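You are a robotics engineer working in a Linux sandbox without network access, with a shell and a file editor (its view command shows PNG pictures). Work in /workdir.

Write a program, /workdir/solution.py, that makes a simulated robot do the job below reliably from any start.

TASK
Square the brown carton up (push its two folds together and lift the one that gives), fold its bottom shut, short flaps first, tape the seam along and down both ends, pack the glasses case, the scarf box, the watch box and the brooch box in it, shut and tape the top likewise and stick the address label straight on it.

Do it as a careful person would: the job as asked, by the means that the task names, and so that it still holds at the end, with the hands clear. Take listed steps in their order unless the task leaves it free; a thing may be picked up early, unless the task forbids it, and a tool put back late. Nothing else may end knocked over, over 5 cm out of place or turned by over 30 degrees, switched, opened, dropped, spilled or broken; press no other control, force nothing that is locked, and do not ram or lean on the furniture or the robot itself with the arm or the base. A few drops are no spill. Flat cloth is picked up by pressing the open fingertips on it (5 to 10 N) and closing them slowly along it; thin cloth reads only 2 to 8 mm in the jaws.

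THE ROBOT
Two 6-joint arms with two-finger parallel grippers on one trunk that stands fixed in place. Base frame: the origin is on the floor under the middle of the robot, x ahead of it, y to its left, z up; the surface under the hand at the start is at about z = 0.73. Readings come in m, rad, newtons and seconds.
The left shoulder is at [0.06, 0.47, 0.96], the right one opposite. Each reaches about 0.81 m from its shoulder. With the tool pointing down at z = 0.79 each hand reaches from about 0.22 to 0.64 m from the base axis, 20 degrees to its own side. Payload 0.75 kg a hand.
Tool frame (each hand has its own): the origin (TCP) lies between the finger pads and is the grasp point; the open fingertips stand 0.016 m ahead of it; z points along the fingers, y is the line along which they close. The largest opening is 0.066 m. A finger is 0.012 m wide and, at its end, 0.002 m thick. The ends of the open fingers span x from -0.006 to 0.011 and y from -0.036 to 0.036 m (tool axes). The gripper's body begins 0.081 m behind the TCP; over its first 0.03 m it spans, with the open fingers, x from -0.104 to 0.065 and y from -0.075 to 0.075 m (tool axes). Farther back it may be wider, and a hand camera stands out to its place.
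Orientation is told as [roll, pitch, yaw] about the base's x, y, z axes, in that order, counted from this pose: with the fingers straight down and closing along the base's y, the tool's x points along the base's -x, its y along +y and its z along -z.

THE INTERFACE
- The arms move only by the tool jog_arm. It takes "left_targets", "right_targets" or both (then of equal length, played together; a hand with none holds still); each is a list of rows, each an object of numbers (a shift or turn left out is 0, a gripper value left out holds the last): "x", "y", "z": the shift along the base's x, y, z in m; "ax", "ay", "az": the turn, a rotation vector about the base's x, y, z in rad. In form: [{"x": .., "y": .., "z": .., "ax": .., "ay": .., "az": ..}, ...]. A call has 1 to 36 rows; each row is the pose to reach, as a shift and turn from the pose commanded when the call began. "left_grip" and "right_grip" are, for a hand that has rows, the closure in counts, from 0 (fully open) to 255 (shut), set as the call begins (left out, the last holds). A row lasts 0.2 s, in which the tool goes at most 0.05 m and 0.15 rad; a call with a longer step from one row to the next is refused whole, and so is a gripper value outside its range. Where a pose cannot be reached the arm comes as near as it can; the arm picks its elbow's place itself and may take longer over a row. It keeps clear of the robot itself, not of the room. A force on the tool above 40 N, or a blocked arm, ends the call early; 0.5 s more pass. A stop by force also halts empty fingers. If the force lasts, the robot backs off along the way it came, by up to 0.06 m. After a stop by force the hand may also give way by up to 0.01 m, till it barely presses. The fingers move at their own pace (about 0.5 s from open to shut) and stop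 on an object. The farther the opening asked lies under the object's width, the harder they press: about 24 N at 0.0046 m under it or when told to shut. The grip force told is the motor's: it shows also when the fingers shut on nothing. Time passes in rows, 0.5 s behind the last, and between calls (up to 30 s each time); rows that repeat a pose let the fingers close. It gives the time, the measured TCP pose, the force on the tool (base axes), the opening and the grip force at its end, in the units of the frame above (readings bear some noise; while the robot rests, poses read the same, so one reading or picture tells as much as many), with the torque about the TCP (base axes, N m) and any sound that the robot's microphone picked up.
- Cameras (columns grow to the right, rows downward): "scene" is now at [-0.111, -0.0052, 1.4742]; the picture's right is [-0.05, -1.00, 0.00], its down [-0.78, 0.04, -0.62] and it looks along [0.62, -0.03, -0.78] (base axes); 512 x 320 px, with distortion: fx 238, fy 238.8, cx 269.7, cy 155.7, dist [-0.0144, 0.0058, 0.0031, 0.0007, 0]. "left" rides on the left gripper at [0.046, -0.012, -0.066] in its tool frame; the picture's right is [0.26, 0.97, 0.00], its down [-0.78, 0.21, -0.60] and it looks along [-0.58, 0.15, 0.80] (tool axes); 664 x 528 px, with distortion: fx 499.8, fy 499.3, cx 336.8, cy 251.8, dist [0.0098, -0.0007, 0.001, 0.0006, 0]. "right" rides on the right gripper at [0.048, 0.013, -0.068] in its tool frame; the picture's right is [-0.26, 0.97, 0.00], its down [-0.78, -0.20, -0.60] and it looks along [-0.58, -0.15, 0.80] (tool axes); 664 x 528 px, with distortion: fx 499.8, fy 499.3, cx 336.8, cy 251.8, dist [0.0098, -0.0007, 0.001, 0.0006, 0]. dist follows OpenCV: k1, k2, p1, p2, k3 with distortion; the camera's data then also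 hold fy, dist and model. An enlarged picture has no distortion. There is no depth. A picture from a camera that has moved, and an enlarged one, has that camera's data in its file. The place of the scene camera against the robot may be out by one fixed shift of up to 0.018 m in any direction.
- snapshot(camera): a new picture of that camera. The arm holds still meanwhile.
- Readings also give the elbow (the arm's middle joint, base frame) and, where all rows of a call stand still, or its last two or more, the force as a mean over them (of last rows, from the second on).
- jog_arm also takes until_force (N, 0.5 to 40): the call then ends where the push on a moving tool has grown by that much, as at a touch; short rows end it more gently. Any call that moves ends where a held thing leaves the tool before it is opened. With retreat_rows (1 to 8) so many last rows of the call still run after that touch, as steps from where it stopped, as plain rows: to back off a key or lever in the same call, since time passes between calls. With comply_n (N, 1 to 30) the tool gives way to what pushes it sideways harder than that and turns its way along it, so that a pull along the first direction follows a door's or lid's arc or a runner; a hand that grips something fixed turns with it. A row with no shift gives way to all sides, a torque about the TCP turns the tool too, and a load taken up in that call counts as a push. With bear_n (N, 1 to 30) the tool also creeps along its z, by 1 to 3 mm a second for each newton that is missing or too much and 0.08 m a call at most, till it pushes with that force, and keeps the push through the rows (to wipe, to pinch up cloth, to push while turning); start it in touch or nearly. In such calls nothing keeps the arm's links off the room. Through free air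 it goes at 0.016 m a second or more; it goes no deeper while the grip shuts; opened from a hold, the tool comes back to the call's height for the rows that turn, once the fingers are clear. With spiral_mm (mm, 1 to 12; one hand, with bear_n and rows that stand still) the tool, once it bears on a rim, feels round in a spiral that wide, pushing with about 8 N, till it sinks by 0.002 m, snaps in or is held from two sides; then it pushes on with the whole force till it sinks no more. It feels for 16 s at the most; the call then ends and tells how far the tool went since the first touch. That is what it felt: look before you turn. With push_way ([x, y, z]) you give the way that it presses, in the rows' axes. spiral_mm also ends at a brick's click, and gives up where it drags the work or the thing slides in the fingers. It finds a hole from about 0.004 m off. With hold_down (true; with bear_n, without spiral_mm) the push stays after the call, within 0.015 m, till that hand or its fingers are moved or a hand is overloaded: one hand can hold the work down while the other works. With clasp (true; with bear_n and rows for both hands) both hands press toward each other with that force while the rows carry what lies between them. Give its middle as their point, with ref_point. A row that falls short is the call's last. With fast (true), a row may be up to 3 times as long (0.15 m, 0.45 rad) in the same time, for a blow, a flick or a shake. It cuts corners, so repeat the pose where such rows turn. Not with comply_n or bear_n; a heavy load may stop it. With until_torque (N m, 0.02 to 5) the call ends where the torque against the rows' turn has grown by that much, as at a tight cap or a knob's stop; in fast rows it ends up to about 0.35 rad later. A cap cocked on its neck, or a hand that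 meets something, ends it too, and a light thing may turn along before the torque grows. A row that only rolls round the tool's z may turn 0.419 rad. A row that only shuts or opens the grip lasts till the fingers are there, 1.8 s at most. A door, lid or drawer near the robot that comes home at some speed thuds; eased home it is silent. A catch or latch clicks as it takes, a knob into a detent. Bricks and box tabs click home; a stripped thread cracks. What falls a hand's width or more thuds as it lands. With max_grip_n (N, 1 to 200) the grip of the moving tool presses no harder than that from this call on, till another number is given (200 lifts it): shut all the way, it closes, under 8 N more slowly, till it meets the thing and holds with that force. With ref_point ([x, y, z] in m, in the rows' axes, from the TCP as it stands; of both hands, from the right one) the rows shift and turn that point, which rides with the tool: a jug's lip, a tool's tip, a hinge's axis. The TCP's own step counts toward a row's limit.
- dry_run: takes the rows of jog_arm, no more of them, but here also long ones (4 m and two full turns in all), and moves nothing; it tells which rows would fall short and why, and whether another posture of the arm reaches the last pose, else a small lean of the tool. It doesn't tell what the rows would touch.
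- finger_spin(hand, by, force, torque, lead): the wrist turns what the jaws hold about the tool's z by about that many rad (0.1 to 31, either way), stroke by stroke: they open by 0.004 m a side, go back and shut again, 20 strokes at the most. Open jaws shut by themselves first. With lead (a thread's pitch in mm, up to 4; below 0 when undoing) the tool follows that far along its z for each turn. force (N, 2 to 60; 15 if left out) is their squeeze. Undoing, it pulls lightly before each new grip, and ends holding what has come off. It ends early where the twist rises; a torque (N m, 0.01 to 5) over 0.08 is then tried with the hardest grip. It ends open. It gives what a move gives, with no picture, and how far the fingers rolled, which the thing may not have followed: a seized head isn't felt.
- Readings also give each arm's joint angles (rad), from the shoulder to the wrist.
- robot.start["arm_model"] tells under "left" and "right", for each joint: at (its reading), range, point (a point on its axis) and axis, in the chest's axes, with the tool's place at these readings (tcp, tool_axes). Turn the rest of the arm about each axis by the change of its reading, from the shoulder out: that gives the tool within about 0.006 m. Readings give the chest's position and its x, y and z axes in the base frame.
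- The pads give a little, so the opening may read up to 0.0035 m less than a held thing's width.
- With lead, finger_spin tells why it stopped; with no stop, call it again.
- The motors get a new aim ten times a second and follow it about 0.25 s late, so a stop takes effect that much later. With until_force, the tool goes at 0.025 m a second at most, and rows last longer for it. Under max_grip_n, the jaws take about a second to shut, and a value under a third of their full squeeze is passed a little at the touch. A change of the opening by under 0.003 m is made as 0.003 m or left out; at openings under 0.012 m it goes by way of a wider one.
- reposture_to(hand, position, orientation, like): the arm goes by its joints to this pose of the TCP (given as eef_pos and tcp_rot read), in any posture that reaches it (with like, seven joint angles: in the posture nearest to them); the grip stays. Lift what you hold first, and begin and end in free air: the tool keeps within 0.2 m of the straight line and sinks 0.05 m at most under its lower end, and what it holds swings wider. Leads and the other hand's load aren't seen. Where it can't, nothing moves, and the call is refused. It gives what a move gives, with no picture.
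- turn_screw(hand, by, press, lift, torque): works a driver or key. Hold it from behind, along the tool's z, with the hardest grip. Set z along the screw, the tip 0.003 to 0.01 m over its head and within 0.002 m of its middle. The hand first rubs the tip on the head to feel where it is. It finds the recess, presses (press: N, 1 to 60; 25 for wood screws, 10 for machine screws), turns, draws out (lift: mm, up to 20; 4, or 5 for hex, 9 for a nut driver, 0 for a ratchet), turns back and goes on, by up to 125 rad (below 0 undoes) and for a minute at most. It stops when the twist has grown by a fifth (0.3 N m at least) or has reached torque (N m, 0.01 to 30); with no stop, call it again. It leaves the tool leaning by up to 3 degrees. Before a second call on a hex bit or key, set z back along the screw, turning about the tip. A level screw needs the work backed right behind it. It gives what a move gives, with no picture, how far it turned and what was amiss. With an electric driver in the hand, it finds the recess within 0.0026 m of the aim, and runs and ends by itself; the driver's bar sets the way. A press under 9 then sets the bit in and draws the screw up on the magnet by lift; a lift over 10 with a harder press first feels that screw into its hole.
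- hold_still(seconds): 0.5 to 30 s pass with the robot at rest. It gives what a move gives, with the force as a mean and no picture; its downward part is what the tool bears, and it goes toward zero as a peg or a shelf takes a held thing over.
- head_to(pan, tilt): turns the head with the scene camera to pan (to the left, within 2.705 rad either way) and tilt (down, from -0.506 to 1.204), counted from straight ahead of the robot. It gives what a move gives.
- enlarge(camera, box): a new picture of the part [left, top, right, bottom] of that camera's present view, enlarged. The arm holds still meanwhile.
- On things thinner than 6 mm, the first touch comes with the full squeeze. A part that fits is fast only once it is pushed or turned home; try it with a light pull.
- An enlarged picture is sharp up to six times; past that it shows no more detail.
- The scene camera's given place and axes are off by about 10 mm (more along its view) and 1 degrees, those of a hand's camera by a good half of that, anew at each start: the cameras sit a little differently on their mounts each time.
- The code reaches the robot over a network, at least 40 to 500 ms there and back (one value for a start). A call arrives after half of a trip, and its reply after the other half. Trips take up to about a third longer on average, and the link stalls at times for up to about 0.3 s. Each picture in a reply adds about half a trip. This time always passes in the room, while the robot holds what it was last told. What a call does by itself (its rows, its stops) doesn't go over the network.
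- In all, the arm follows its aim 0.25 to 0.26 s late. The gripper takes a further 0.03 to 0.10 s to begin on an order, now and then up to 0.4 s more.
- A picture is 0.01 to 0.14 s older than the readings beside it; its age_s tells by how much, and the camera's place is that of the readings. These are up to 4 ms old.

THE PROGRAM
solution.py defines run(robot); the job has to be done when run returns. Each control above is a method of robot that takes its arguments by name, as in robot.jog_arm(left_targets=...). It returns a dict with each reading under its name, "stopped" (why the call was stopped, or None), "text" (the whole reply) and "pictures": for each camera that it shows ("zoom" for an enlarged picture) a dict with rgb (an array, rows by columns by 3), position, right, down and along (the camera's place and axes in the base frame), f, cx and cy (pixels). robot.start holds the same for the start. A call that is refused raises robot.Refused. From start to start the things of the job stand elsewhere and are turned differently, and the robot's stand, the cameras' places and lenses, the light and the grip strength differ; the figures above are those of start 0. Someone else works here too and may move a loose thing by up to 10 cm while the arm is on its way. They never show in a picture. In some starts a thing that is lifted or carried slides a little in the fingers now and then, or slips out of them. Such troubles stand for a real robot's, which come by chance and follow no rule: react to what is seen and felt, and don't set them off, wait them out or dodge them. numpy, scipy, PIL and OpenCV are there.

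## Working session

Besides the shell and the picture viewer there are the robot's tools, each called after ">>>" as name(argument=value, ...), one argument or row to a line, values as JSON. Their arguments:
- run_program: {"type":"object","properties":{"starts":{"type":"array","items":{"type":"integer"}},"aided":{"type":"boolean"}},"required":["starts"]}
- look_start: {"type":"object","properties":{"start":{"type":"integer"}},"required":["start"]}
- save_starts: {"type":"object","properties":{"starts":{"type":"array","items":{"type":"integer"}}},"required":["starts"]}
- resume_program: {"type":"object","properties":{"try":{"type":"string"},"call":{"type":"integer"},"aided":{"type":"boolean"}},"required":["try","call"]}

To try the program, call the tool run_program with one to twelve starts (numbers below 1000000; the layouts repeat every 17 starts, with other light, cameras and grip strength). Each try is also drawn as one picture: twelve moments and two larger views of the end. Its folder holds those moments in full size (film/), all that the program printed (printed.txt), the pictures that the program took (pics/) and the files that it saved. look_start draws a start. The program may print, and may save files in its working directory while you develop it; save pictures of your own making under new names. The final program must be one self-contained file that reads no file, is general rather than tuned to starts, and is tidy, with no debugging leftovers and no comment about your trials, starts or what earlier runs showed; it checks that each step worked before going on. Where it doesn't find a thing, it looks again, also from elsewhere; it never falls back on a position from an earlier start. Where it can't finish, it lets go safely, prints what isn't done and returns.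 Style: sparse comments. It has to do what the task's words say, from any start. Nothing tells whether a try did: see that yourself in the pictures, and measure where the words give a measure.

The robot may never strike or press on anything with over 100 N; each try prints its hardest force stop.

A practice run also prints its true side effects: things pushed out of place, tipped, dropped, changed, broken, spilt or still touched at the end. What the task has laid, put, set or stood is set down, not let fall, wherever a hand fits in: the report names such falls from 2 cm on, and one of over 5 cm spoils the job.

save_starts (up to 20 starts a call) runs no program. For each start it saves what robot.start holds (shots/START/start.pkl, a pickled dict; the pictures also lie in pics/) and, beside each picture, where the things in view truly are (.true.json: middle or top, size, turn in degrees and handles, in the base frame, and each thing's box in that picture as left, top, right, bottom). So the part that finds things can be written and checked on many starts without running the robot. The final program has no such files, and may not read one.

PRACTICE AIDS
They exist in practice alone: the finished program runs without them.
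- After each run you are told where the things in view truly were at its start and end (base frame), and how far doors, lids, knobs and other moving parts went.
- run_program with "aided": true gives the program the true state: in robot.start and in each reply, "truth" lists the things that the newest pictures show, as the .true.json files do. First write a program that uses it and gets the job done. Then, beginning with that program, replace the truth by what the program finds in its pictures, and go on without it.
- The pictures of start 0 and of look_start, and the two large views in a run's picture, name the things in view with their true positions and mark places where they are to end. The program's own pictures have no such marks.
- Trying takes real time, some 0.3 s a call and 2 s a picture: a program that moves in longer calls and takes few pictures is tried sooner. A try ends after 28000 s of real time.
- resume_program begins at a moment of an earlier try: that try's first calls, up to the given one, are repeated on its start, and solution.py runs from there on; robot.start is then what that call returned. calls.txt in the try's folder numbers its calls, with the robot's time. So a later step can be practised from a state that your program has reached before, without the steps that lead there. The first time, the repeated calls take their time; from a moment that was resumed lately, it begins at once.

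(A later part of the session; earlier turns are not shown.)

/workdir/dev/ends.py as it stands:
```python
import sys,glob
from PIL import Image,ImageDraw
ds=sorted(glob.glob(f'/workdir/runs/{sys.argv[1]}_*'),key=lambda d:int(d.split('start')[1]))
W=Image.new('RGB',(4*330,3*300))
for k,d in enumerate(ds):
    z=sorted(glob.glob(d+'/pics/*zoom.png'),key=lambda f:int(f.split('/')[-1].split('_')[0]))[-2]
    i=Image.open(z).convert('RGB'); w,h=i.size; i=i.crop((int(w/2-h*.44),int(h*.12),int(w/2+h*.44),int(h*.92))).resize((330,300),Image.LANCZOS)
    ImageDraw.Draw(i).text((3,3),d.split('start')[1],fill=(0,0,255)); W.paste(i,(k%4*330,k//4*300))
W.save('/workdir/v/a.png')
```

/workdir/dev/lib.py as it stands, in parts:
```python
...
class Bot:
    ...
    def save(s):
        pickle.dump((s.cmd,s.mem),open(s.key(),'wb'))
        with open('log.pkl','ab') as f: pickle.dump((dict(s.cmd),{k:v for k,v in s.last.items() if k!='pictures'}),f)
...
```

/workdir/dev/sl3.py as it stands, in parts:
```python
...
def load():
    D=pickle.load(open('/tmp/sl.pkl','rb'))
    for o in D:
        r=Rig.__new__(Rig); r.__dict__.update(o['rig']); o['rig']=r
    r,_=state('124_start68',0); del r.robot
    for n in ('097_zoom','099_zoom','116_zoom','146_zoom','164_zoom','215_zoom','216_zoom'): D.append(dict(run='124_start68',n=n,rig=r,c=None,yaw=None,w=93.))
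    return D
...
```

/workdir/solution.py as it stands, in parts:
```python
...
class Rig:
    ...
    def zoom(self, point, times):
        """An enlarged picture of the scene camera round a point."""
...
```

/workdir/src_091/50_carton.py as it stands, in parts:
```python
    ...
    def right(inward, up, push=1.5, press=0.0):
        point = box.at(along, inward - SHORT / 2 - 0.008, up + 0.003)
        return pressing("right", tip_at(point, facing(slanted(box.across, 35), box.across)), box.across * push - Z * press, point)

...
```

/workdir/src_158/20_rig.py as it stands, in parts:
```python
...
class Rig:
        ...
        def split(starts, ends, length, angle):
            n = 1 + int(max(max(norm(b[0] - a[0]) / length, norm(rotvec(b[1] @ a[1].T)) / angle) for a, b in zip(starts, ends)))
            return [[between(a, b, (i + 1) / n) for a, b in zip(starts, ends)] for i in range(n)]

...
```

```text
truly, at the start (base frame, m): brown carton middle [0.487, -0.145, 0.732], turned -90.0 degrees; glasses case middle [0.453, 0.105, 0.748], turned -89.0 degrees; brown carton inside top [0.442, -0.145, 0.818], turned -90.0 degrees; scarf box middle [0.537, 0.105, 0.745], turned -92.0 degrees; watch box middle [0.367, 0.055, 0.75], turned -88.0 degrees; brooch box middle [0.39, 0.233, 0.744], turned 113.0 degrees; address label middle [0.65, 0.115, 0.805], turned -90.0 degrees; slotted post middle [0.467, 0.89, 0.817], turned -90.0 degrees; slotted post middle [0.527, 0.89, 0.817], turned -90.0 degrees; purple turntable middle [0.382, 0.655, 0.739], turned -90.0 degrees; slotted post middle [0.587, 0.89, 0.817], turned -90.0 degrees; post holder middle [0.557, 0.89, 0.741], turned -90.0 degrees; brown carton back bottom flap middle [0.393, -0.315, 0.742], turned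 to 0.0 degrees (shut 90.0, open 0.0); brown carton back wall middle [0.487, -0.315, 0.742], turned to 178.0 degrees (shut 90.0, open 0.0); brown carton front bottom flap middle [0.393, -0.145, 0.732], turned to 0.0 degrees (shut 90.0, open 0.0); brown carton left bottom flap middle [0.397, -0.11, 0.739], turned to 0.0 degrees (shut 90.0, open 0.0)
truly, at the end (base frame, m): brown carton middle [0.393, -0.227, 0.782], turned 153.0 degrees; scarf box middle [0.376, -0.165, 0.752], turned 154.0 degrees; address label middle [0.449, -0.11, 0.835], turned -116.0 degrees; battery pack middle [0.392, 0.49, 0.753], turned -86.0 degrees; purple turntable middle [0.382, 0.655, 0.739], turned -90.0 degrees; red tape gun middle [0.51, -0.559, 0.759], turned 7.0 degrees; side rail middle [0.567, 0.512, 0.747], turned -90.0 degrees; side rail middle [0.567, 0.462, 0.747], turned -90.0 degrees; light bar middle [0.567, 0.411, 0.752], turned 0.0 degrees; bar rest middle [0.567, 0.4, 0.736], turned -90.0 degrees; light bar middle [0.567, 0.359, 0.752], turned 0.0 degrees; orange t-shirt middle [0.59, -0.809, 0.76], its own corners (two of the hem, then the upper outer ends) [[0.604, -0.843, 0.737], [0.607, -0.816, 0.731], [0.675, -0.751, 0.731], [0.489, -0.837, 0.731]], the middle of its top edge [0.572, -0.765, 0.732], 21% lying open; phone bridge middle [0.567, 0.295, 0.747], turned -90.0 degrees
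truly, parts that move: brown carton back bottom flap turns from 90 (shut) to 0 (open) degrees: 0 at the start, 0 to 90.3 on the way, 90 at the end; brown carton back wall turns from 90 (shut) to 0 (open) degrees: 178 at the start, 45 to 178 on the way, 91.7 at the end; brown carton front bottom flap turns from 90 (shut) to 0 (open) degrees: 0 at the start, -0.8 to 90.3 on the way, 90 at the end; brown carton left bottom flap turns from 90 (shut) to 0 (open) degrees: 0 at the start, 0 to 144.4 on the way, 89.7 at the end; brown carton right bottom flap turns from 90 (shut) to 0 (open) degrees: -0 at the start, -0 to 148.2 on the way, 89.7 at the end; brown carton left wall turns from 90 (shut) to 0 (open) degrees: 2 at the start, 2 to 135 on the way, 88.3 at the end; brown carton left top flap turns from 90 (shut) to 0 (open) degrees: 0 at the start, 0 to 126.2 on the way, 90 at the end; brown carton front top flap turns from 90 (shut) to 0 (open) degrees: 0 at the start, -81.7 to 90.3 on the way, 90 at the end
The carton is packed, taped and labelled.

start 174: the program ran to its end; ended at 1556 s after 770 calls; force stops 0; side effects: none; picture: runs/158_start174/film.png
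truly, at the start (base frame, m): brown carton middle [0.379, -0.094, 0.732], turned -95.0 degrees; glasses case middle [0.4, 0.134, 0.748], turned -91.0 degrees; brown carton inside top [0.335, -0.09, 0.818], turned -95.0 degrees; scarf box middle [0.497, 0.223, 0.745], turned 97.0 degrees; watch box middle [0.313, 0.092, 0.75], turned -47.0 degrees; brooch box middle [0.367, 0.29, 0.744], turned 105.0 degrees; address label middle [0.609, 0.095, 0.805], turned -60.0 degrees; phone bridge middle [0.517, 0.345, 0.747], turned -90.0 degrees; brown carton front bottom flap middle [0.286, -0.085, 0.732], turned to 0.0 degrees (shut 90.0, open 0.0); brown carton left bottom flap middle [0.293, -0.051, 0.739], turned to 0.0 degrees (shut 90.0, open 0.0); brown carton back bottom flap middle [0.269, -0.255, 0.742], turned to 0.0 degrees (shut 90.0, open 0.0); brown carton left wall middle [0.382, -0.059, 0.739], turned to 2.0 degrees (shut 90.0, open 0.0); brown carton back wall middle [0.363, -0.264, 0.742], turned to 178.0 degrees (shut 90.0, open 0.0); light bar middle [0.517, 0.409, 0.752], turned 0.0 degrees; brown carton front top flap middle [0.472, -0.103, 0.732], turned to 0.0 degrees (shut 90.0, open 0.0); brown carton left top flap middle [0.472, -0.068, 0.739], turned to 0.0 degrees (shut 90.0, open 0.0)
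truly, at the end (base frame, m): brown carton middle [0.395, -0.216, 0.782], turned 151.0 degrees; scarf box middle [0.386, -0.159, 0.752], turned -28.0 degrees; address label middle [0.462, -0.103, 0.835], turned -118.0 degrees; battery pack middle [0.342, 0.54, 0.753], turned -86.0 degrees; side rail middle [0.517, 0.512, 0.747], turned -90.0 degrees; light bar middle [0.517, 0.461, 0.752], turned 0.0 degrees; side rail middle [0.517, 0.562, 0.747], turned -90.0 degrees; purple turntable middle [0.332, 0.705, 0.739], turned -90.0 degrees; light bar middle [0.517, 0.409, 0.752], turned 0.0 degrees; bar rest middle [0.517, 0.45, 0.736], turned -90.0 degrees; orange t-shirt middle [0.54, -0.759, 0.76], its own corners (two of the hem, then the upper outer ends) [[0.553, -0.793, 0.737], [0.557, -0.766, 0.731], [0.625, -0.701, 0.731], [0.439, -0.787, 0.731]], the middle of its top edge [0.522, -0.715, 0.732], 21% lying open; phone bridge middle [0.517, 0.345, 0.747], turned -90.0 degrees; red tape gun middle [0.548, -0.458, 0.759], turned 20.0 degrees
truly, parts that move: brown carton front bottom flap turns from 90 (shut) to 0 (open) degrees: 0 at the start, -0.3 to 90.3 on the way, 90 at the end; brown carton left bottom flap turns from 90 (shut) to 0 (open) degrees: 0 at the start, 0 to 147.8 on the way, 89.7 at the end; brown carton back bottom flap turns from 90 (shut) to 0 (open) degrees: 0 at the start, 0 to 90.3 on the way, 90 at the end; brown carton left wall turns from 90 (shut) to 0 (open) degrees: 2 at the start, 2 to 135 on the way, 88.1 at the end; brown carton back wall turns from 90 (shut) to 0 (open) degrees: 178 at the start, 45 to 178 on the way, 91.9 at the end; brown carton front top flap turns from 90 (shut) to 0 (open) degrees: 0 at the start, -83.3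 to 90.3 on the way, 90 at the end; brown carton left top flap turns from 90 (shut) to 0 (open) degrees: 0 at the start, 0 to 126.1 on the way, 90 at the end; brown carton back top flap turns from 90 (shut) to 0 (open) degrees: 0 at the start, -82.5 to 90.3 on the way, 90.2 at the end
The carton is packed, taped and labelled.

start 175: the program ran to its end; ended at 1617 s after 682 calls; force stops 0; side effects: none; picture: runs/158_start175/film.png
truly, at the start (base frame, m): brown carton middle [0.487, -0.145, 0.732], turned -90.0 degrees; glasses case middle [0.453, 0.105, 0.748], turned -89.0 degrees; brown carton inside top [0.442, -0.145, 0.818], turned -90.0 degrees; scarf box middle [0.537, 0.105, 0.745], turned -92.0 degrees; watch box middle [0.367, 0.055, 0.75], turned -88.0 degrees; brooch box middle [0.369, 0.221, 0.744], turned -39.0 degrees; address label middle [0.65, 0.115, 0.805], turned -90.0 degrees; brown carton left bottom flap middle [0.397, -0.11, 0.739], turned to 0.0 degrees (shut 90.0, open 0.0); brown carton front bottom flap middle [0.393, -0.145, 0.732], turned to 0.0 degrees (shut 90.0, open 0.0); brown carton left wall middle [0.487, -0.11, 0.739], turned to 2.0 degrees (shut 90.0, open 0.0); brown carton back bottom flap middle [0.393, -0.315, 0.742], turned to 0.0 degrees (shut 90.0, open 0.0); brown carton back wall middle [0.487, -0.315, 0.742], turned to 178.0 degrees (shut 90.0, open 0.0); brown carton left top flap middle [0.577, -0.11, 0.739], turned to 0.0 degrees (shut 90.0, open 0.0); brown carton front top flap middle [0.581, -0.145, 0.732], turned to 0.0 degrees (shut 90.0, open 0.0); phone bridge middle [0.567, 0.295, 0.747], turned -90.0 degrees; brown carton back top flap middle [0.581, -0.315, 0.742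], turned to 0.0 degrees (shut 90.0, open 0.0)
truly, at the end (base frame, m): brown carton middle [0.39, -0.245, 0.782], turned 157.0 degrees; brown carton inside top [0.424, -0.166, 0.738], turned 157.0 degrees; scarf box middle [0.37, -0.184, 0.752], turned -22.0 degrees; address label middle [0.44, -0.122, 0.835], turned -110.0 degrees; battery pack middle [0.392, 0.49, 0.753], turned -86.0 degrees; purple turntable middle [0.382, 0.655, 0.739], turned -90.0 degrees; side rail middle [0.567, 0.512, 0.747], turned -90.0 degrees; side rail middle [0.567, 0.462, 0.747], turned -90.0 degrees; light bar middle [0.567, 0.411, 0.752], turned 0.0 degrees; bar rest middle [0.567, 0.4, 0.736], turned -90.0 degrees; light bar middle [0.567, 0.359, 0.752], turned 0.0 degrees; phone bridge middle [0.567, 0.295, 0.747], turned -90.0 degrees; orange t-shirt middle [0.59, -0.809, 0.76], its own corners (two of the hem, then the upper outer ends) [[0.604, -0.843, 0.737], [0.607, -0.816, 0.731], [0.675, -0.751, 0.731], [0.489, -0.837, 0.731]], the middle of its top edge [0.572, -0.765, 0.732], 21% lying open; red tape gun middle [0.611, -0.547, 0.759], turned 9.0 degrees
truly, parts that move: brown carton left bottom flap turns from 90 (shut) to 0 (open) degrees: 0 at the start, 0 to 147.9 on the way, 89.7 at the end; brown carton front bottom flap turns from 90 (shut) to 0 (open) degrees: 0 at the start, -0.2 to 90.3 on the way, 90 at the end; brown carton left wall turns from 90 (shut) to 0 (open) degrees: 2 at the start, 2 to 135 on the way, 88 at the end; brown carton back bottom flap turns from 90 (shut) to 0 (open) degrees: 0 at the start, 0 to 90.3 on the way, 90 at the end; brown carton back wall turns from 90 (shut) to 0 (open) degrees: 178 at the start, 45 to 178 on the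 way, 92 at the end; brown carton left top flap turns from 90 (shut) to 0 (open) degrees: 0 at the start, 0 to 126.2 on the way, 90 at the end; brown carton front top flap turns from 90 (shut) to 0 (open) degrees: 0 at the start, -82 to 90.3 on the way, 90 at the end; brown carton back top flap turns from 90 (shut) to 0 (open) degrees: 0 at the start, -81.6 to 90.3 on the way, 90.2 at the end
Packing on: stopped in row 5 (right hand): the held thing left the tool; the commanded pose is now the measured one
Packing on: stopped in row 5 (right hand): the held thing left the tool; the commanded pose is now the measured one
The carton is packed, taped and labelled.
```

```bash
cd /workdir && cmp solution.py dev/solution_158.py && echo same && python dev/ends.py 158 && ls runs | grep '^158' && ls runs/158_start175
```

```text
same
158_start164
158_start165
158_start166
158_start167
158_start168
158_start169
158_start170
158_start171
158_start172
158_start173
158_start174
158_start175
calls.txt
film
film.png
pics
printed.txt
solution.py
```

View /workdir/v/a.png

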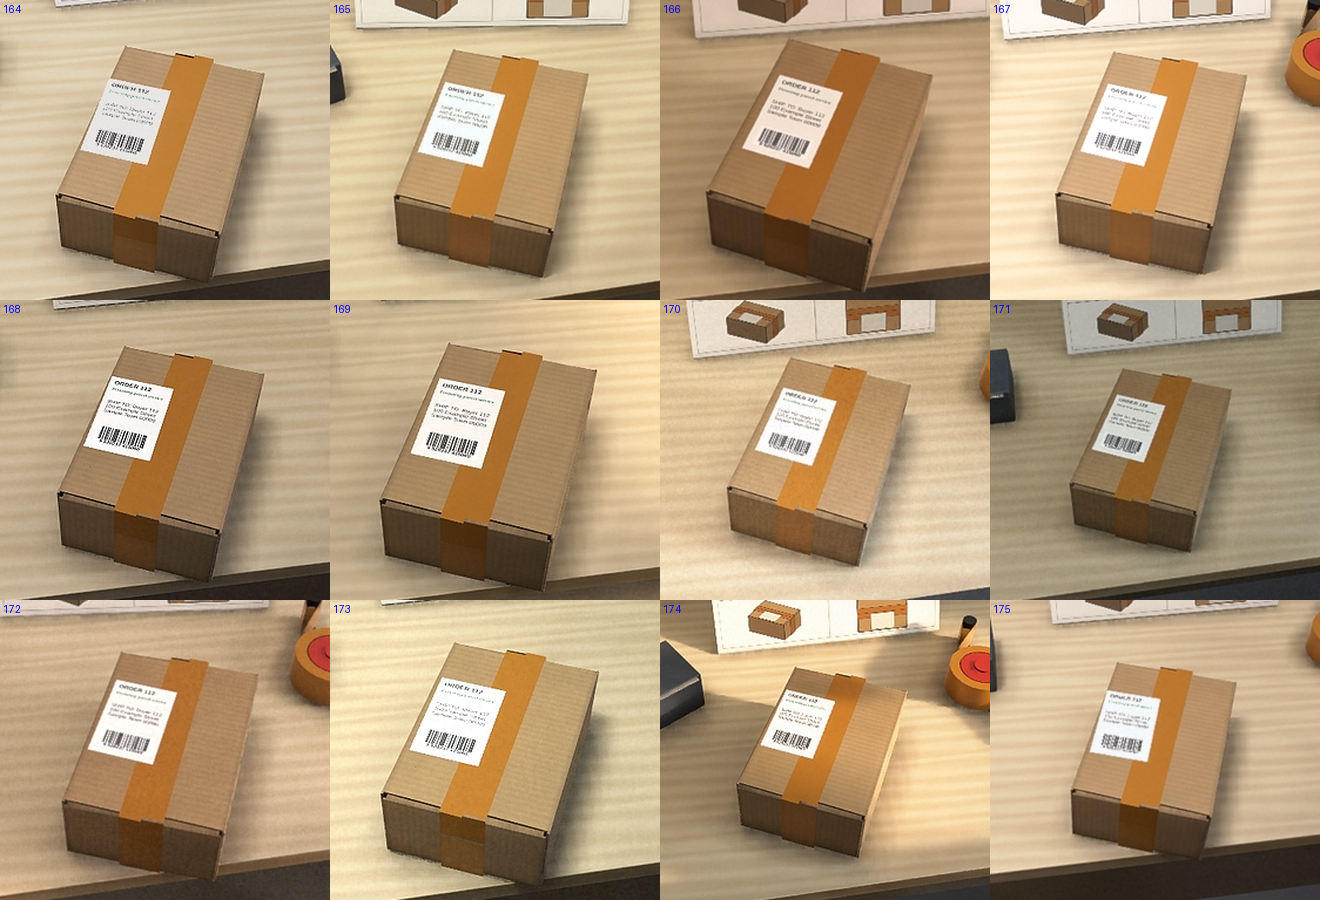

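View /workdir/runs/158_start175/film.png

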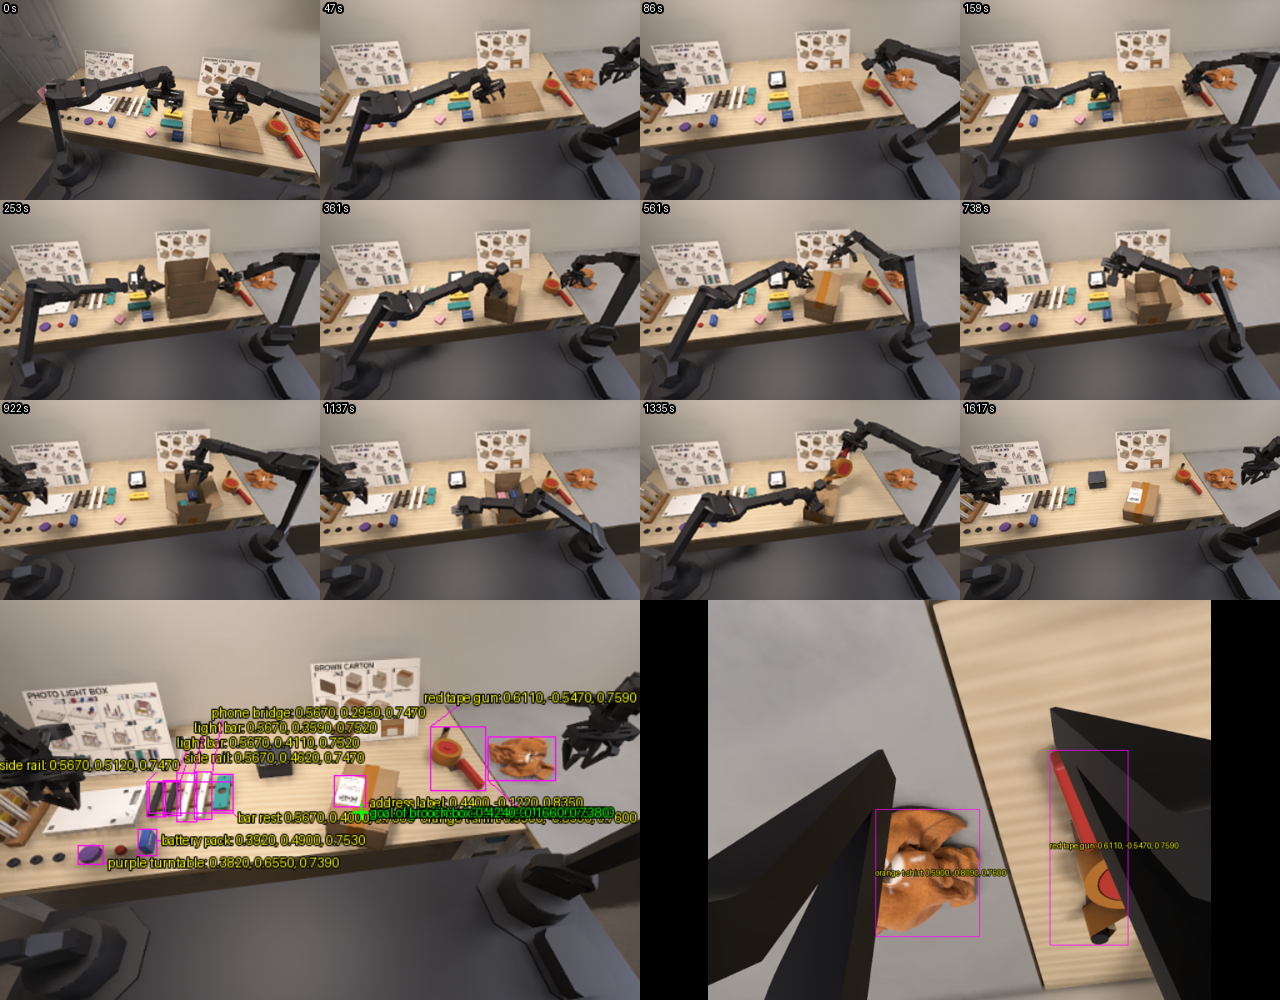

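View /workdir/runs/158_start171/film.png

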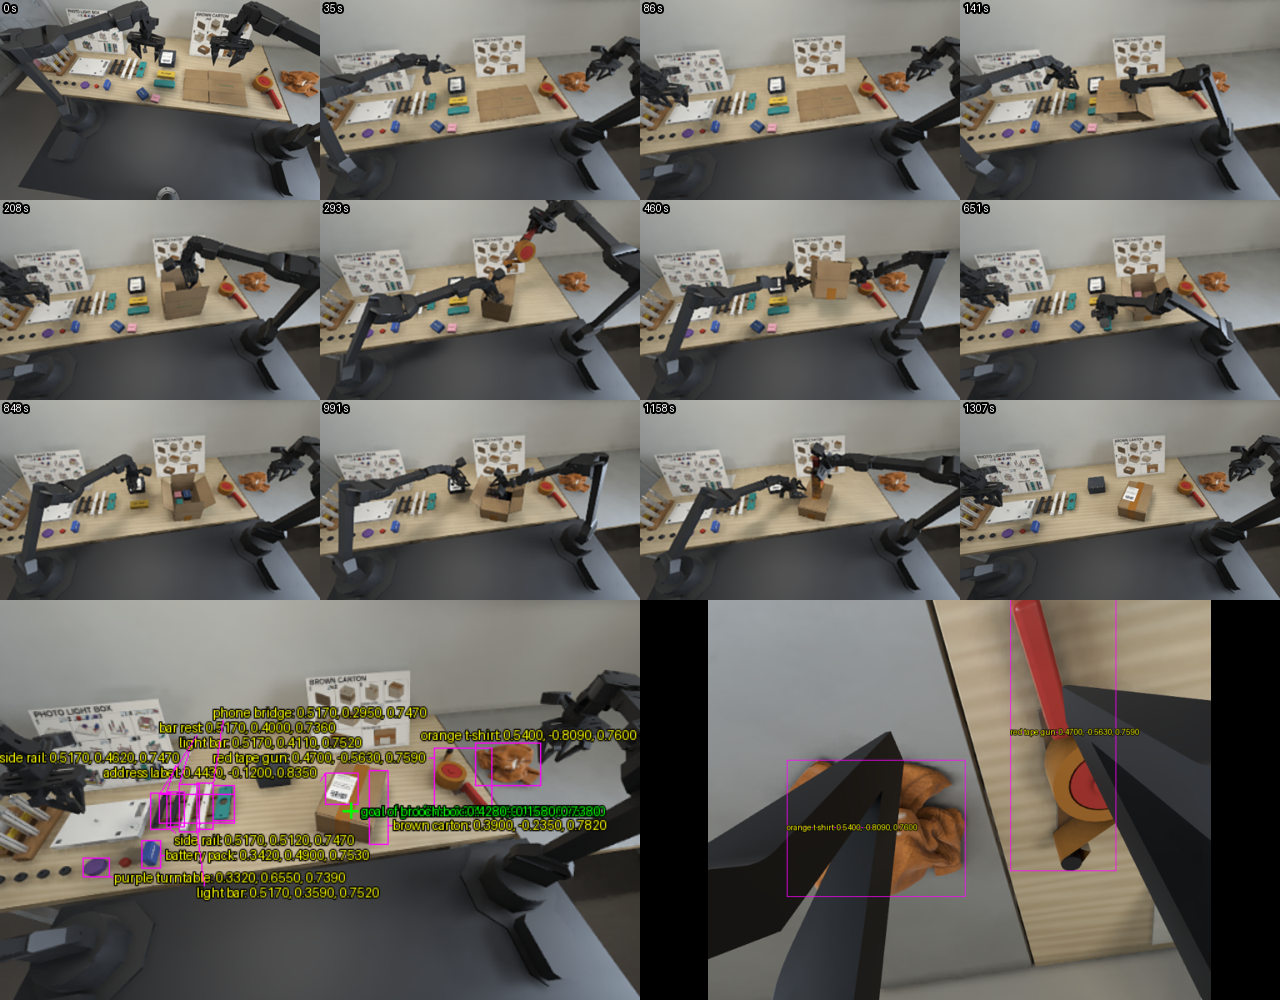

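```bash
cd /workdir && ls runs/158_start175/film && cat runs/158_start175/printed.txt | head -20 && ls runs/158_start175/pics | grep -c png; ls runs/158_start175/pics | grep scene | grep png | tr '\n' ' '; echo; grep -n "left the tool" runs/158_start175/calls.txt runs/158_start171/calls.txt | cut -c1-260
python - <<'E'
from PIL import Image, ImageDraw
import glob
fs=sorted(glob.glob('/workdir/runs/158_start175/film/*'))
fs=[f for f in fs if f.endswith(('png','jpg'))][:12]
W=Image.new('RGB',(4*400,3*320))
for i,f in enumerate(fs):
    im=Image.open(f).convert('RGB'); w,h=im.size
    c=im.crop((int(w*.55),int(h*.2),int(w*.9),int(h*.65))).resize((400,320),Image.LANCZOS)
    ImageDraw.Draw(c).text((3,3),f.split('/')[-1],fill=(0,0,255))
    W.paste(c,((i%4)*400,(i//4)*320))
W.save('/workdir/v/gun175.png')
E
```

```text
00_0s.png
01_47s.png
02_86s.png
03_159s.png
04_253s.png
05_361s.png
06_561s.png
07_738s.png
08_922s.png
09_1137s.png
10_1335s.png
11_1617s.png
Packing on: stopped in row 5 (right hand): the held thing left the tool; the commanded pose is now the measured one
Packing on: stopped in row 5 (right hand): the held thing left the tool; the commanded pose is now the measured one
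The carton is packed, taped and labelled.
186
000_scene.png 006_scene.png 
```

View /workdir/v/gun175.png

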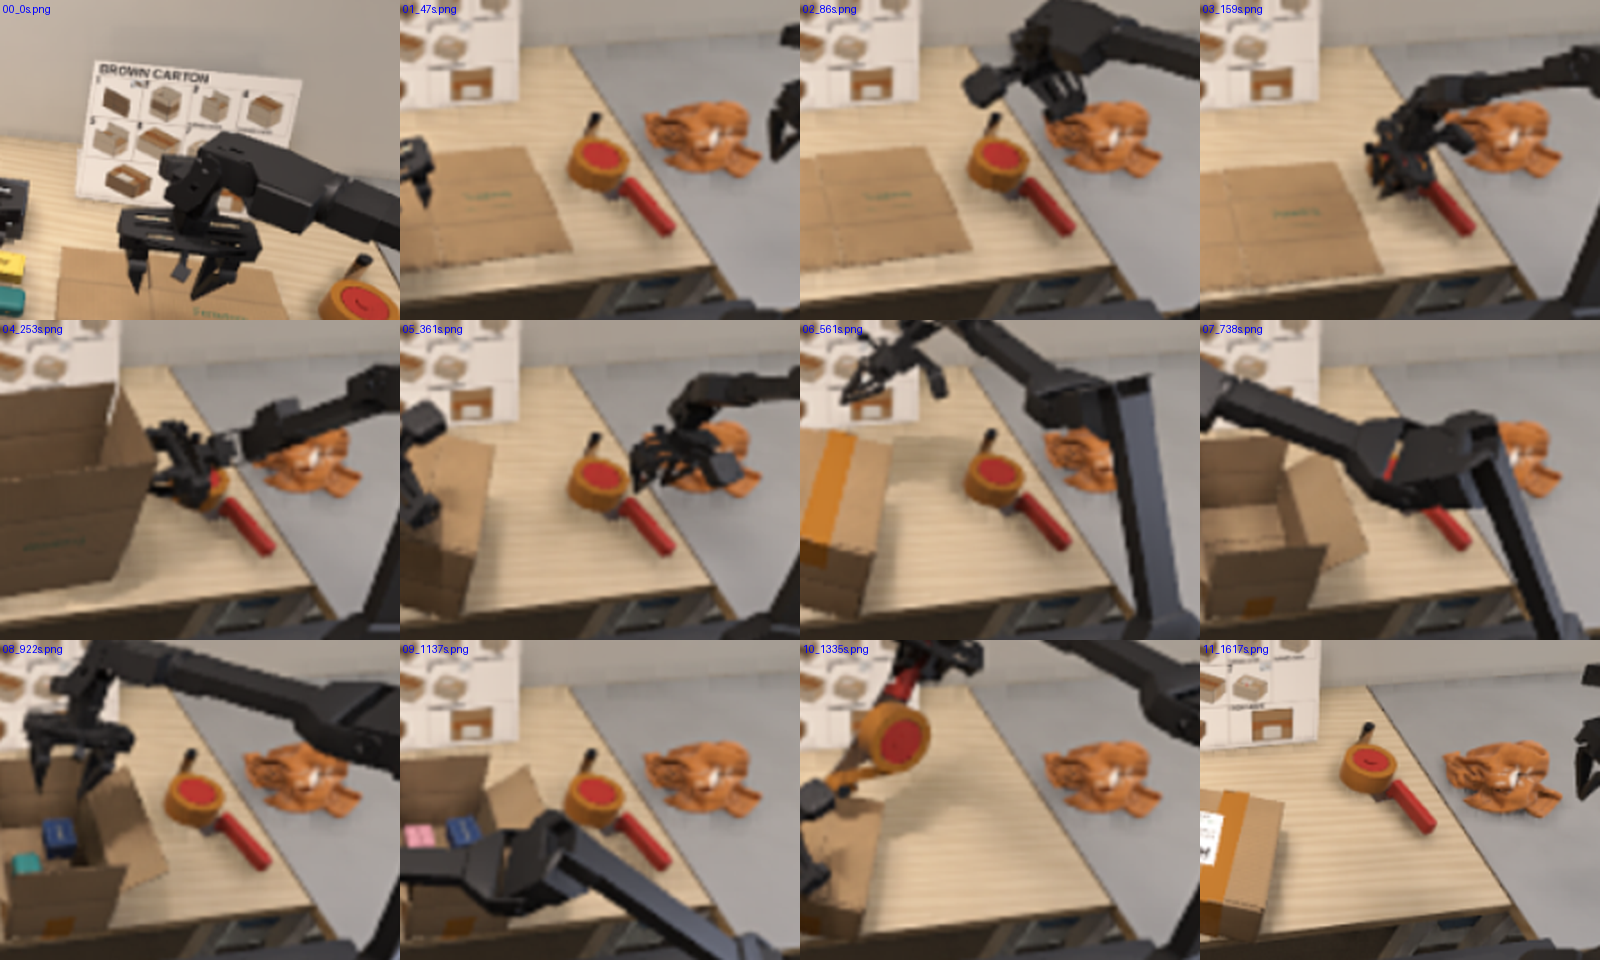

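```bash
cd /workdir && head -3 runs/158_start175/calls.txt | cut -c1-250; python - <<'E'
import json,glob,re
for f in sorted(glob.glob('/workdir/runs/158_start175/pics/*right.json'),key=lambda s:int(re.findall(r'/(\d+)_right',s)[0])):
    d=json.load(open(f)); p=d.get('position')
    if p and p[1]<-0.38: print(f.split('/')[-1],[round(v,3) for v in p],[round(v,2) for v in d['along']])
E
grep -n "def .*gun\|class .*Gun" solution.py
```

```text
1 1.5 s head_to
2 2.7 s reposture_to
3 3.9 s reposture_to
039_right.json [0.341, -0.463, 1.073] [0.38, 0.5, -0.78]
963:class Gun:
1150:def spot_gun(rig, view, guess=None):
1163:def spot_flipped_gun(rig, view):
1227:def find_gun(rig, point=vec(0.45, -0.55, TABLE), free=()):
1769:def hold_gun(rig, origin, axes):
1791:def gun_arc(gun, grip, angles, skew):
1798:def gun_way(gun):
1807:def handy(gun):
1811:def homeward(gun, home):
1832:def bring_gun_home(rig, gun):
1851:def fetch_gun(rig):
1853:    def hover(gun):
1857:    def find(gun):
1884:def put_gun_back(rig):
1938:    def see_gun(self, spread):
```

```bash
cd /workdir && sed -n 1805,1950p solution.py; grep -n "gun_home\|\.home" solution.py; python - <<'E'
import json,glob,re
t={}
for l in open('/workdir/runs/158_start175/calls.txt'):
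    a=l.split()
    try: t[int(a[0])]=a[1]
    except: pass
for f in sorted(glob.glob('/workdir/runs/158_start175/pics/*.json'),key=lambda s:int(re.findall(r'/(\d+)_[a-z]+\.json',s)[0])):
    d=json.load(open(f)); p=d.get('position'); n=int(re.findall(r'/(\d+)_[a-z]+\.json',f)[0])
    if p and float(t.get(n,0))>1050: print(f.split('/')[-1],t.get(n),[round(v,3) for v in p],[round(v,2) for v in d['along']])
E
```

```text
def handy(gun):
    return not gun.flipped and min(slack("right", pose) for pose in gun_way(gun)) > -0.02


def homeward(gun, home):
    """Ways to raise the gun by its tail until it hangs, and to lay it down at home. The leaning hand decides to which side."""
    options = []
    for first, pull, skew in itertools.product((8, 20, 32), (0, 0.5, 1), (0, 180)):
        up = gun_arc(gun, GUN_TAIL, range(0, 76, 15), skew)
        up = [tip_at(p + (up[0][0] - p) * (pull, pull, 0) - Z * 0.004, R) for p, R in up]
        arc = gun_arc(home, GUN_TAIL, range(0, 76, 15), skew + 180 * gun.flipped)
        down = [tip_at(p - Z * 0.002, turn(heading(home.yaw - np.pi / 2) * rad(lean)) @ R)
                for (p, R), lean in zip(arc + arc[-1:], (0, 0, 0, 10, 20, 32, 32, first))]
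        options.append((up, down[::-1]))
    return max(options, key=lambda ways: min(0.15, *[slack("right", pose) for pose in ways[0] + ways[1]]))


def grasp_handle(rig, pose):
    rig.line("right", (pose[0] + Z * 0.035, pose[1]), speed=0.02)
    rig.settle("right")
    rig.line("right", pose, speed=0.01)
    if abs(rig.grip("right", 0, rest=6, max_grip_n=12) - 0.021) > 0.006:
        raise Failed("the jaws are not on the handle")


def bring_gun_home(rig, gun):
    up, down = homeward(gun, rig.home)
    grasp_handle(rig, up[0])
    rig.weight["right"] = GUN_WEIGHT, np.zeros(3)
    rig.line("right", *up[1:], speed=0.012)
    rig.load["right"] = [vec((0, 0, 0.13, 0.08), (0, 0, 0.22, 0.05))]
    rig.go("right", down[0], pace=0.5)
    rig.load["right"], rig.weight["right"] = (), (GUN_WEIGHT / 2, np.zeros(3))
    for way in (down[1:], down[::-1] + down, down[::-1] + down):
        rig.line("right", *way, speed=0.01, rest=1)
        view = rig.zoom(rig.home.middle, 3.2)
        if likeness(view, evidence(rig, view, ["red", "tape"], ["table"]), rig.home.parts(GUN_ROLL))[0] > 0.2:
            break
    rig.weight["right"] = 0.0, np.zeros(3)
    rig.grip("right", 0.05, max_grip_n=200)
    rig.shift("right", Z * 0.08, speed=0.02)
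    keep(rig, rig.home)


def fetch_gun(rig):
    """In a light grip the gun's nose stays down as the handle is raised, until the handle rests against the gripper's body."""
    def hover(gun):
        p, R = gun_way(gun)[0] if handy(gun) or not rig.home else homeward(gun, rig.home)[0][0]
        rig.go("right", (p + Z * 0.09, R), grip=0.055)

    def find(gun):
        return keep(rig, rig.search("tape gun", lambda view: spot_gun(rig, view, gun) or spot_flipped_gun(rig, view), gun.middle, 3.2, ["right"]))

    def take(way):
        grasp_handle(rig, way[0])
        rig.weight["right"] = GUN_WEIGHT / 2, np.zeros(3)
        rig.line("right", *way[1:-1], (way[-2][0] + Z * 0.008, way[-2][1]), speed=0.012)
        rig.grip("right", 0, rest=6, max_grip_n=200)
        hold_gun(rig, *slipped((GUN_IN_HAND @ -GUN_GRIP, GUN_IN_HAND), aside=0.009))
        rig.line("right", way[-1], speed=0.02)
        if not holding(rig, "right"):
            raise Failed("the tape gun has left the hand")

    for _ in range(5):
        gun = approach(rig.things["tape gun"], hover, find)
        rig.home = rig.home or next(filter(handy, (Gun(gun.middle - X * back, gun.yaw) for back in np.arange(0, 0.12, 0.025))), gun)
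        try:
            if handy(gun):
                return take(gun_way(gun))
            bring_gun_home(rig, gun)
        except Failed as trouble:
            print("Taking the tape gun again:", trouble)
            rig.gun = None
            rig.withdraw("right")
    raise Failed("the tape gun cannot be taken")


def put_gun_back(rig):
    """Sets the sunken nose down first and lays the handle down round it."""
    way = gun_way(keep(rig, rig.home))[::-1]
    rig.go("right", way[0], pace=0.6)
    rig.line("right", way[1], speed=0.01)
    rig.weight["right"] = 0.0, np.zeros(3)
    rig.line("right", *way[2:], speed=0.01, rest=1, max_grip_n=12)
    rig.grip("right", 0.05, max_grip_n=200)
    rig.load["right"], rig.gun = (), None
    rig.shift("right", Z * 0.08, speed=0.02)


def beside_seam(rig, box):
    """The left hand over, on and pressing on the left flap, out of the gun's way, and the opening that keeps both tips on it.

    It turns toward the robot and stands steeper as far as its reach and the things beside the carton ask."""
    def poses(turned, tilt):
        way, point = heading(box.yaw + rad(turned - 90)), box.at(*BESIDE)
        R = facing(slanted(way, tilt), way)
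        return [pressing("left", tip_at(point + Z * up, R), -Z * press, point) for up, press in ((0.04, 0), (0, 0), (0, 9))]

    def worth(option):
        way = poses(*option)
        return (min(0.18, *[slack("left", pose) for pose in way]) + 10 * min(0.02, clearance("left", way[1], rig.others(*CARTON)))
                - 0.001 * (option[0] - option[1]))

    turned, tilt = max(itertools.product((17, 24, 31, 38, 45), (50, 46)), key=worth)
    return poses(turned, tilt), min(FULL, 0.022 / np.sin(rad(turned)))


class Taping:
    """Rolls tape up the far end, along the seam and down the near end. The left hand holds the flaps until the tape does."""

    def __init__(self, rig, astride):
        self.rig, self.box, self.astride = rig, rig.things["carton"].near_yaw(0), astride
        self.start, self.force = 0.105, 1.0
        self.aside = self.deeper = self.rock = self.lean = self.skew = 0.0

    def pose(self, along, up, pitch=STEEP, ahead=0.0, press=0.0):
        """The roller on the seam's line and the gun's nose down by pitch."""
        box = self.box
        push = (box.along * ahead - Z * press) * self.force
        gun = rz(self.skew) @ facing(self.lean * Z - box.across, box.along * np.cos(rad(pitch)) - Z * np.sin(rad(pitch)))
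        origin, axes = slipped(self.rig.gun, rock=self.rock)
        point, R = box.at(along, self.aside, up), gun @ axes.T
        return pressing("right", (point - R @ origin, R), push, point)

    def roll(self, *steps, speed=0.006, **options):
        self.rig.line("right", *[self.pose(*s) for s in steps], speed=speed, swing=0.06, **options)

    def where(self):
        p, R = self.rig.pose("right")
        return (p + R @ slipped(self.rig.gun, rock=self.rock)[0] - self.box.at(0, 0)) @ rz(self.box.yaw)

    def see_gun(self, spread):
        """Fits how the gun sits in the hand. Neither the tape on the carton nor the roll's card core tells anything."""
        def shape(x, parts=(GUN_ROLL, GUN_HANDLE, GUN_STRIP)):
            origin, axes = slipped(rig.gun, *x, self.rock)
            return [p + (origin + part @ axes.T) @ R.T for part in parts]

        rig, box = self.rig, self.box
        if not holding(rig, "right"):
            raise Failed("the tape gun has left the hand")
        p, R = rig.pose("right")
        view = rig.zoom(shape((0, 0))[0].mean(0), 3.6)
        strip = outline(view, [slab(box.middle, box.yaw, LONG + 0.012, 0.052, box.rim - 0.05, box.rim + BOARD)])
        found = evidence(rig, view, ["red", "tape"]) - strip * evidence(rig, view, ["tape"], [])
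280:        self.rise, self.edge, self.contrast, self.rips, self.gun, self.home = np.zeros(3), 0.2, 0.05, 0, None, None
1832:def bring_gun_home(rig, gun):
1833:    up, down = homeward(gun, rig.home)
1842:        view = rig.zoom(rig.home.middle, 3.2)
1843:        if likeness(view, evidence(rig, view, ["red", "tape"], ["table"]), rig.home.parts(GUN_ROLL))[0] > 0.2:
1848:    keep(rig, rig.home)
1854:        p, R = gun_way(gun)[0] if handy(gun) or not rig.home else homeward(gun, rig.home)[0][0]
1872:        rig.home = rig.home or next(filter(handy, (Gun(gun.middle - X * back, gun.yaw) for back in np.arange(0, 0.12, 0.025))), gun)
1876:            bring_gun_home(rig, gun)
1886:    way = gun_way(keep(rig, rig.home))[::-1]
2162:    rig.home = None
429_zoom.json 1058.8 [-0.11, -0.015, 1.477] [0.64, -0.1, -0.76]
432_left.json 1067.7 [0.387, 0.264, 0.883] [-0.22, -0.57, -0.79]
444_zoom.json 1094.7 [-0.11, -0.015, 1.477] [0.64, -0.1, -0.76]
448_right.json 1103.5 [0.395, 0.044, 0.896] [-0.26, 0.17, -0.95]
457_zoom.json 1125.2 [-0.11, -0.015, 1.477] [0.64, -0.1, -0.76]
464_zoom.json 1139.8 [-0.11, -0.015, 1.477] [0.64, -0.1, -0.76]
470_left.json 1161.1 [0.576, 0.116, 0.911] [-0.43, -0.17, -0.89]
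476_zoom.json 1174.0 [-0.11, -0.015, 1.477] [0.64, -0.1, -0.76]
478_left.json 1178.1 [0.496, 0.138, 0.882] [0.15, -0.6, -0.78]
494_zoom.json 1210.4 [-0.11, -0.015, 1.477] [0.64, -0.1, -0.76]
497_right.json 1218.5 [0.393, 0.042, 0.896] [-0.27, 0.16, -0.95]
513_zoom.json 1258.9 [-0.11, -0.015, 1.477] [0.64, -0.1, -0.76]
516_right.json 1267.6 [0.393, 0.041, 0.895] [-0.28, 0.15, -0.95]
527_zoom.json 1294.2 [-0.11, -0.015, 1.477] [0.64, -0.1, -0.76]
534_zoom.json 1305.6 [-0.11, -0.015, 1.477] [0.64, -0.1, -0.76]
536_zoom.json 1308.0 [-0.11, -0.015, 1.477] [0.64, -0.1, -0.76]
547_zoom.json 1340.7 [-0.11, -0.015, 1.477] [0.64, -0.1, -0.76]
549_zoom.json 1346.7 [-0.11, -0.015, 1.477] [0.64, -0.1, -0.76]
557_zoom.json 1356.8 [-0.11, -0.015, 1.477] [0.64, -0.1, -0.76]
559_zoom.json 1360.8 [-0.11, -0.015, 1.477] [0.64, -0.1, -0.76]
574_zoom.json 1383.9 [-0.11, -0.014, 1.477] [0.64, -0.1, -0.76]
584_zoom.json 1398.3 [-0.11, -0.014, 1.477] [0.64, -0.1, -0.76]
589_zoom.json 1406.3 [-0.11, -0.015, 1.477] [0.64, -0.1, -0.76]
590_zoom.json 1407.8 [-0.11, -0.015, 1.477] [0.64, -0.1, -0.76]
592_zoom.json 1409.3 [-0.11, -0.015, 1.477] [0.64, -0.1, -0.76]
594_zoom.json 1413.9 [-0.11, -0.015, 1.477] [0.64, -0.1, -0.76]
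602_zoom.json 1430.8 [-0.11, -0.015, 1.477] [0.64, -0.1, -0.76]
606_right.json 1437.7 [0.473, -0.243, 1.128] [0.67, 0.74, -0.04]
607_zoom.json 1438.2 [-0.11, -0.015, 1.477] [0.64, -0.1, -0.76]
609_right.json 1442.8 [0.541, -0.273, 0.988] [0.65, 0.75, -0.09]
613_right.json 1448.8 [0.522, -0.265, 0.985] [0.64, 0.76, -0.1]
615_right.json 1451.5 [0.532, -0.271, 0.988] [0.62, 0.78, -0.11]
616_zoom.json 1452.9 [-0.11, -0.015, 1.477] [0.64, -0.1, -0.76]
617_zoom.json 1457.9 [-0.11, -0.015, 1.477] [0.64, -0.1, -0.76]
619_right.json 1460.0 [0.526, -0.27, 1.011] [0.62, 0.77, -0.11]
623_right.json 1466.8 [0.467, -0.242, 1.076] [0.67, 0.74, -0.08]
627_right.json 1473.1 [0.463, -0.243, 1.054] [0.65, 0.75, -0.08]
629_right.json 1478.3 [0.464, -0.242, 1.054] [0.65, 0.75, -0.07]
630_zoom.json 1486.6 [-0.11, -0.015, 1.477] [0.64, -0.1, -0.76]
631_zoom.json 1493.1 [-0.11, -0.015, 1.477] [0.64, -0.1, -0.76]
636_right.json 1504.4 [0.465, -0.245, 1.052] [0.67, 0.75, -0.04]
639_right.json 1511.0 [0.439, -0.236, 1.052] [0.66, 0.75, -0.05]
640_zoom.json 1511.8 [-0.11, -0.015, 1.477] [0.64, -0.1, -0.76]
641_zoom.json 1514.1 [-0.11, -0.015, 1.477] [0.64, -0.1, -0.76]
647_right.json 1527.8 [0.438, -0.229, 1.051] [0.65, 0.76, -0.03]
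651_right.json 1536.2 [0.399, -0.216, 1.051] [0.66, 0.75, -0.05]
652_zoom.json 1541.5 [-0.11, -0.015, 1.477] [0.64, -0.1, -0.76]
653_zoom.json 1542.9 [-0.11, -0.015, 1.477] [0.64, -0.1, -0.76]
661_right.json 1561.2 [0.353, -0.197, 1.052] [0.66, 0.75, -0.06]
662_zoom.json 1562.0 [-0.11, -0.015, 1.477] [0.64, -0.1, -0.76]
663_zoom.json 1564.6 [-0.11, -0.015, 1.477] [0.64, -0.1, -0.76]
667_right.json 1573.3 [0.35, -0.194, 1.051] [0.66, 0.75, -0.05]
670_right.json 1583.6 [0.302, -0.176, 1.05] [0.66, 0.75, -0.05]
671_zoom.json 1585.4 [-0.11, -0.015, 1.477] [0.64, -0.1, -0.76]
672_zoom.json 1587.8 [-0.11, -0.015, 1.477] [0.64, -0.1, -0.76]
675_zoom.json 1598.0 [-0.11, -0.015, 1.477] [0.64, -0.1, -0.76]
676_zoom.json 1600.8 [-0.11, -0.015, 1.477] [0.64, -0.1, -0.76]
678_right.json 1606.6 [0.117, -0.101, 0.96] [0.41, 0.91, -0.06]
681_right.json 1614.7 [0.138, -0.109, 0.96] [0.42, 0.91, -0.07]
```

```bash
cd /workdir && sed -n 2152,2200p solution.py; python - <<'E'
import json,glob,re,numpy as np
from PIL import Image, ImageDraw
out=[]
for f in sorted(glob.glob('/workdir/runs/158_start175/pics/*zoom.json'),key=lambda s:int(re.findall(r'/(\d+)_[a-z]+\.json',s)[0])):
    d=json.load(open(f)); im=Image.open(f[:-4]+'png').convert('RGB'); w,h=im.size
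    fx=d.get('f',d.get('fx'))
    def proj(P):
        q=np.array(P)-d['position']; z=q@d['along']
        return d['cx']+fx*(q@d['right'])/z, d['cy']+fx*(q@d['down'])/z
    u,v=proj([0.56,-0.56,0.759])
    if .25*w<u<.75*w and .2*h<v<.8*h:
        D=ImageDraw.Draw(im)
        for P,c in (([0.51,-0.57,0.759],(0,255,0)),([0.611,-0.547,0.759],(0,0,255))):
            a,b=proj(P); D.ellipse((a-5,b-5,a+5,b+5),outline=c,width=2)
        im=im.resize((400,int(400*h/w))); ImageDraw.Draw(im).text((3,3),f.split('/')[-1],fill=(0,0,255)); out.append(im)
print(len(out))
H=max(i.size[1] for i in out)
W=Image.new('RGB',(1600,H*((len(out)+3)//4)))
for i,im in enumerate(out): W.paste(im,((i%4)*400,(i//4)*H))
W.save('/workdir/v/gun175b.png')
E
```

```text
            taping.start = min(taping.start + 0.01, 0.132)
        if not all([*far, *top, *near]):
            taping.strip(not far.all(), not top.all(), not near.all())
        put_gun_back(rig)
        far, top, near = inspect(far)
        if all([*far, *top, *near]):
            break
    if not all([*far[:2], *top, *near[:2]]):
        raise Failed("the tape does not cover the seam and both ends")
    taping.lift_left()
    rig.home = None


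# Packing

SLOTS = {"glasses case": (-0.035, 0.034), "scarf box": (-0.042, -0.034), "watch box": (0.07, -0.034), "brooch box": (0.078, 0.034)}
ITEM_GRIP = 8
FLOOR = TABLE + 2 * BOARD


def item_grasp(item, turned, tilt):
    """The hand on an item, leaning by tilt toward its camera's side."""
    R = rz(item.yaw + turned + np.pi) @ DOWN @ ry(tilt)
    return item.middle + Z * (item.height - 0.012) - 0.008 * R[:, 2], R


def fits(hand, pose, blocks, margin=0.004):
    """Whether the hand can come straight down to this pose."""
    return min(slack(hand, (pose[0] + Z * up, pose[1])) for up in (0, 0.07)) > 0.06 and clearance(hand, pose, blocks) > margin


def holds(item, blocks, hands=HANDS, tilts=sorted(range(-40, 35, 5), key=abs), margin=0.004):
    return ((hand, (turned, rad(tilt))) for tilt in tilts for turned in np.arange(0, 2 * np.pi, item.period) for hand in hands
            if fits(hand, item_grasp(item, turned, rad(tilt)), blocks, margin))


def packing_hold(item, blocks, margin=0.004):
    return next(holds(item, blocks, ["right"], (0, 10, 20)[::1 if item.length > 0.1 else -1], margin), None)


def relay(rig, item):
    """A hand, its hold and a free place for the item, from where the right hand can pack it."""
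    blocks = rig.others("table", item.name)
    grips = list(holds(item, blocks))
    places = [item.moved((x, y), a) for x in np.arange(rig.edge + 0.035, 0.47, 0.02) for y in np.arange(-0.02, 0.17, 0.02)
              for a in np.arange(8) * np.pi / 8] if grips else []
    places.sort(key=lambda p: norm((p.middle - vec(rig.edge + 0.07, 0.06, TABLE)) * (1, 0.7, 0)))
    for place in places:
        if place.skin()[:, 0].min() > rig.edge - 0.015 and gap_to_blocks(place.skin(), 0.016, blocks) > 0 and packing_hold(place, blocks, 0.01):
4
```

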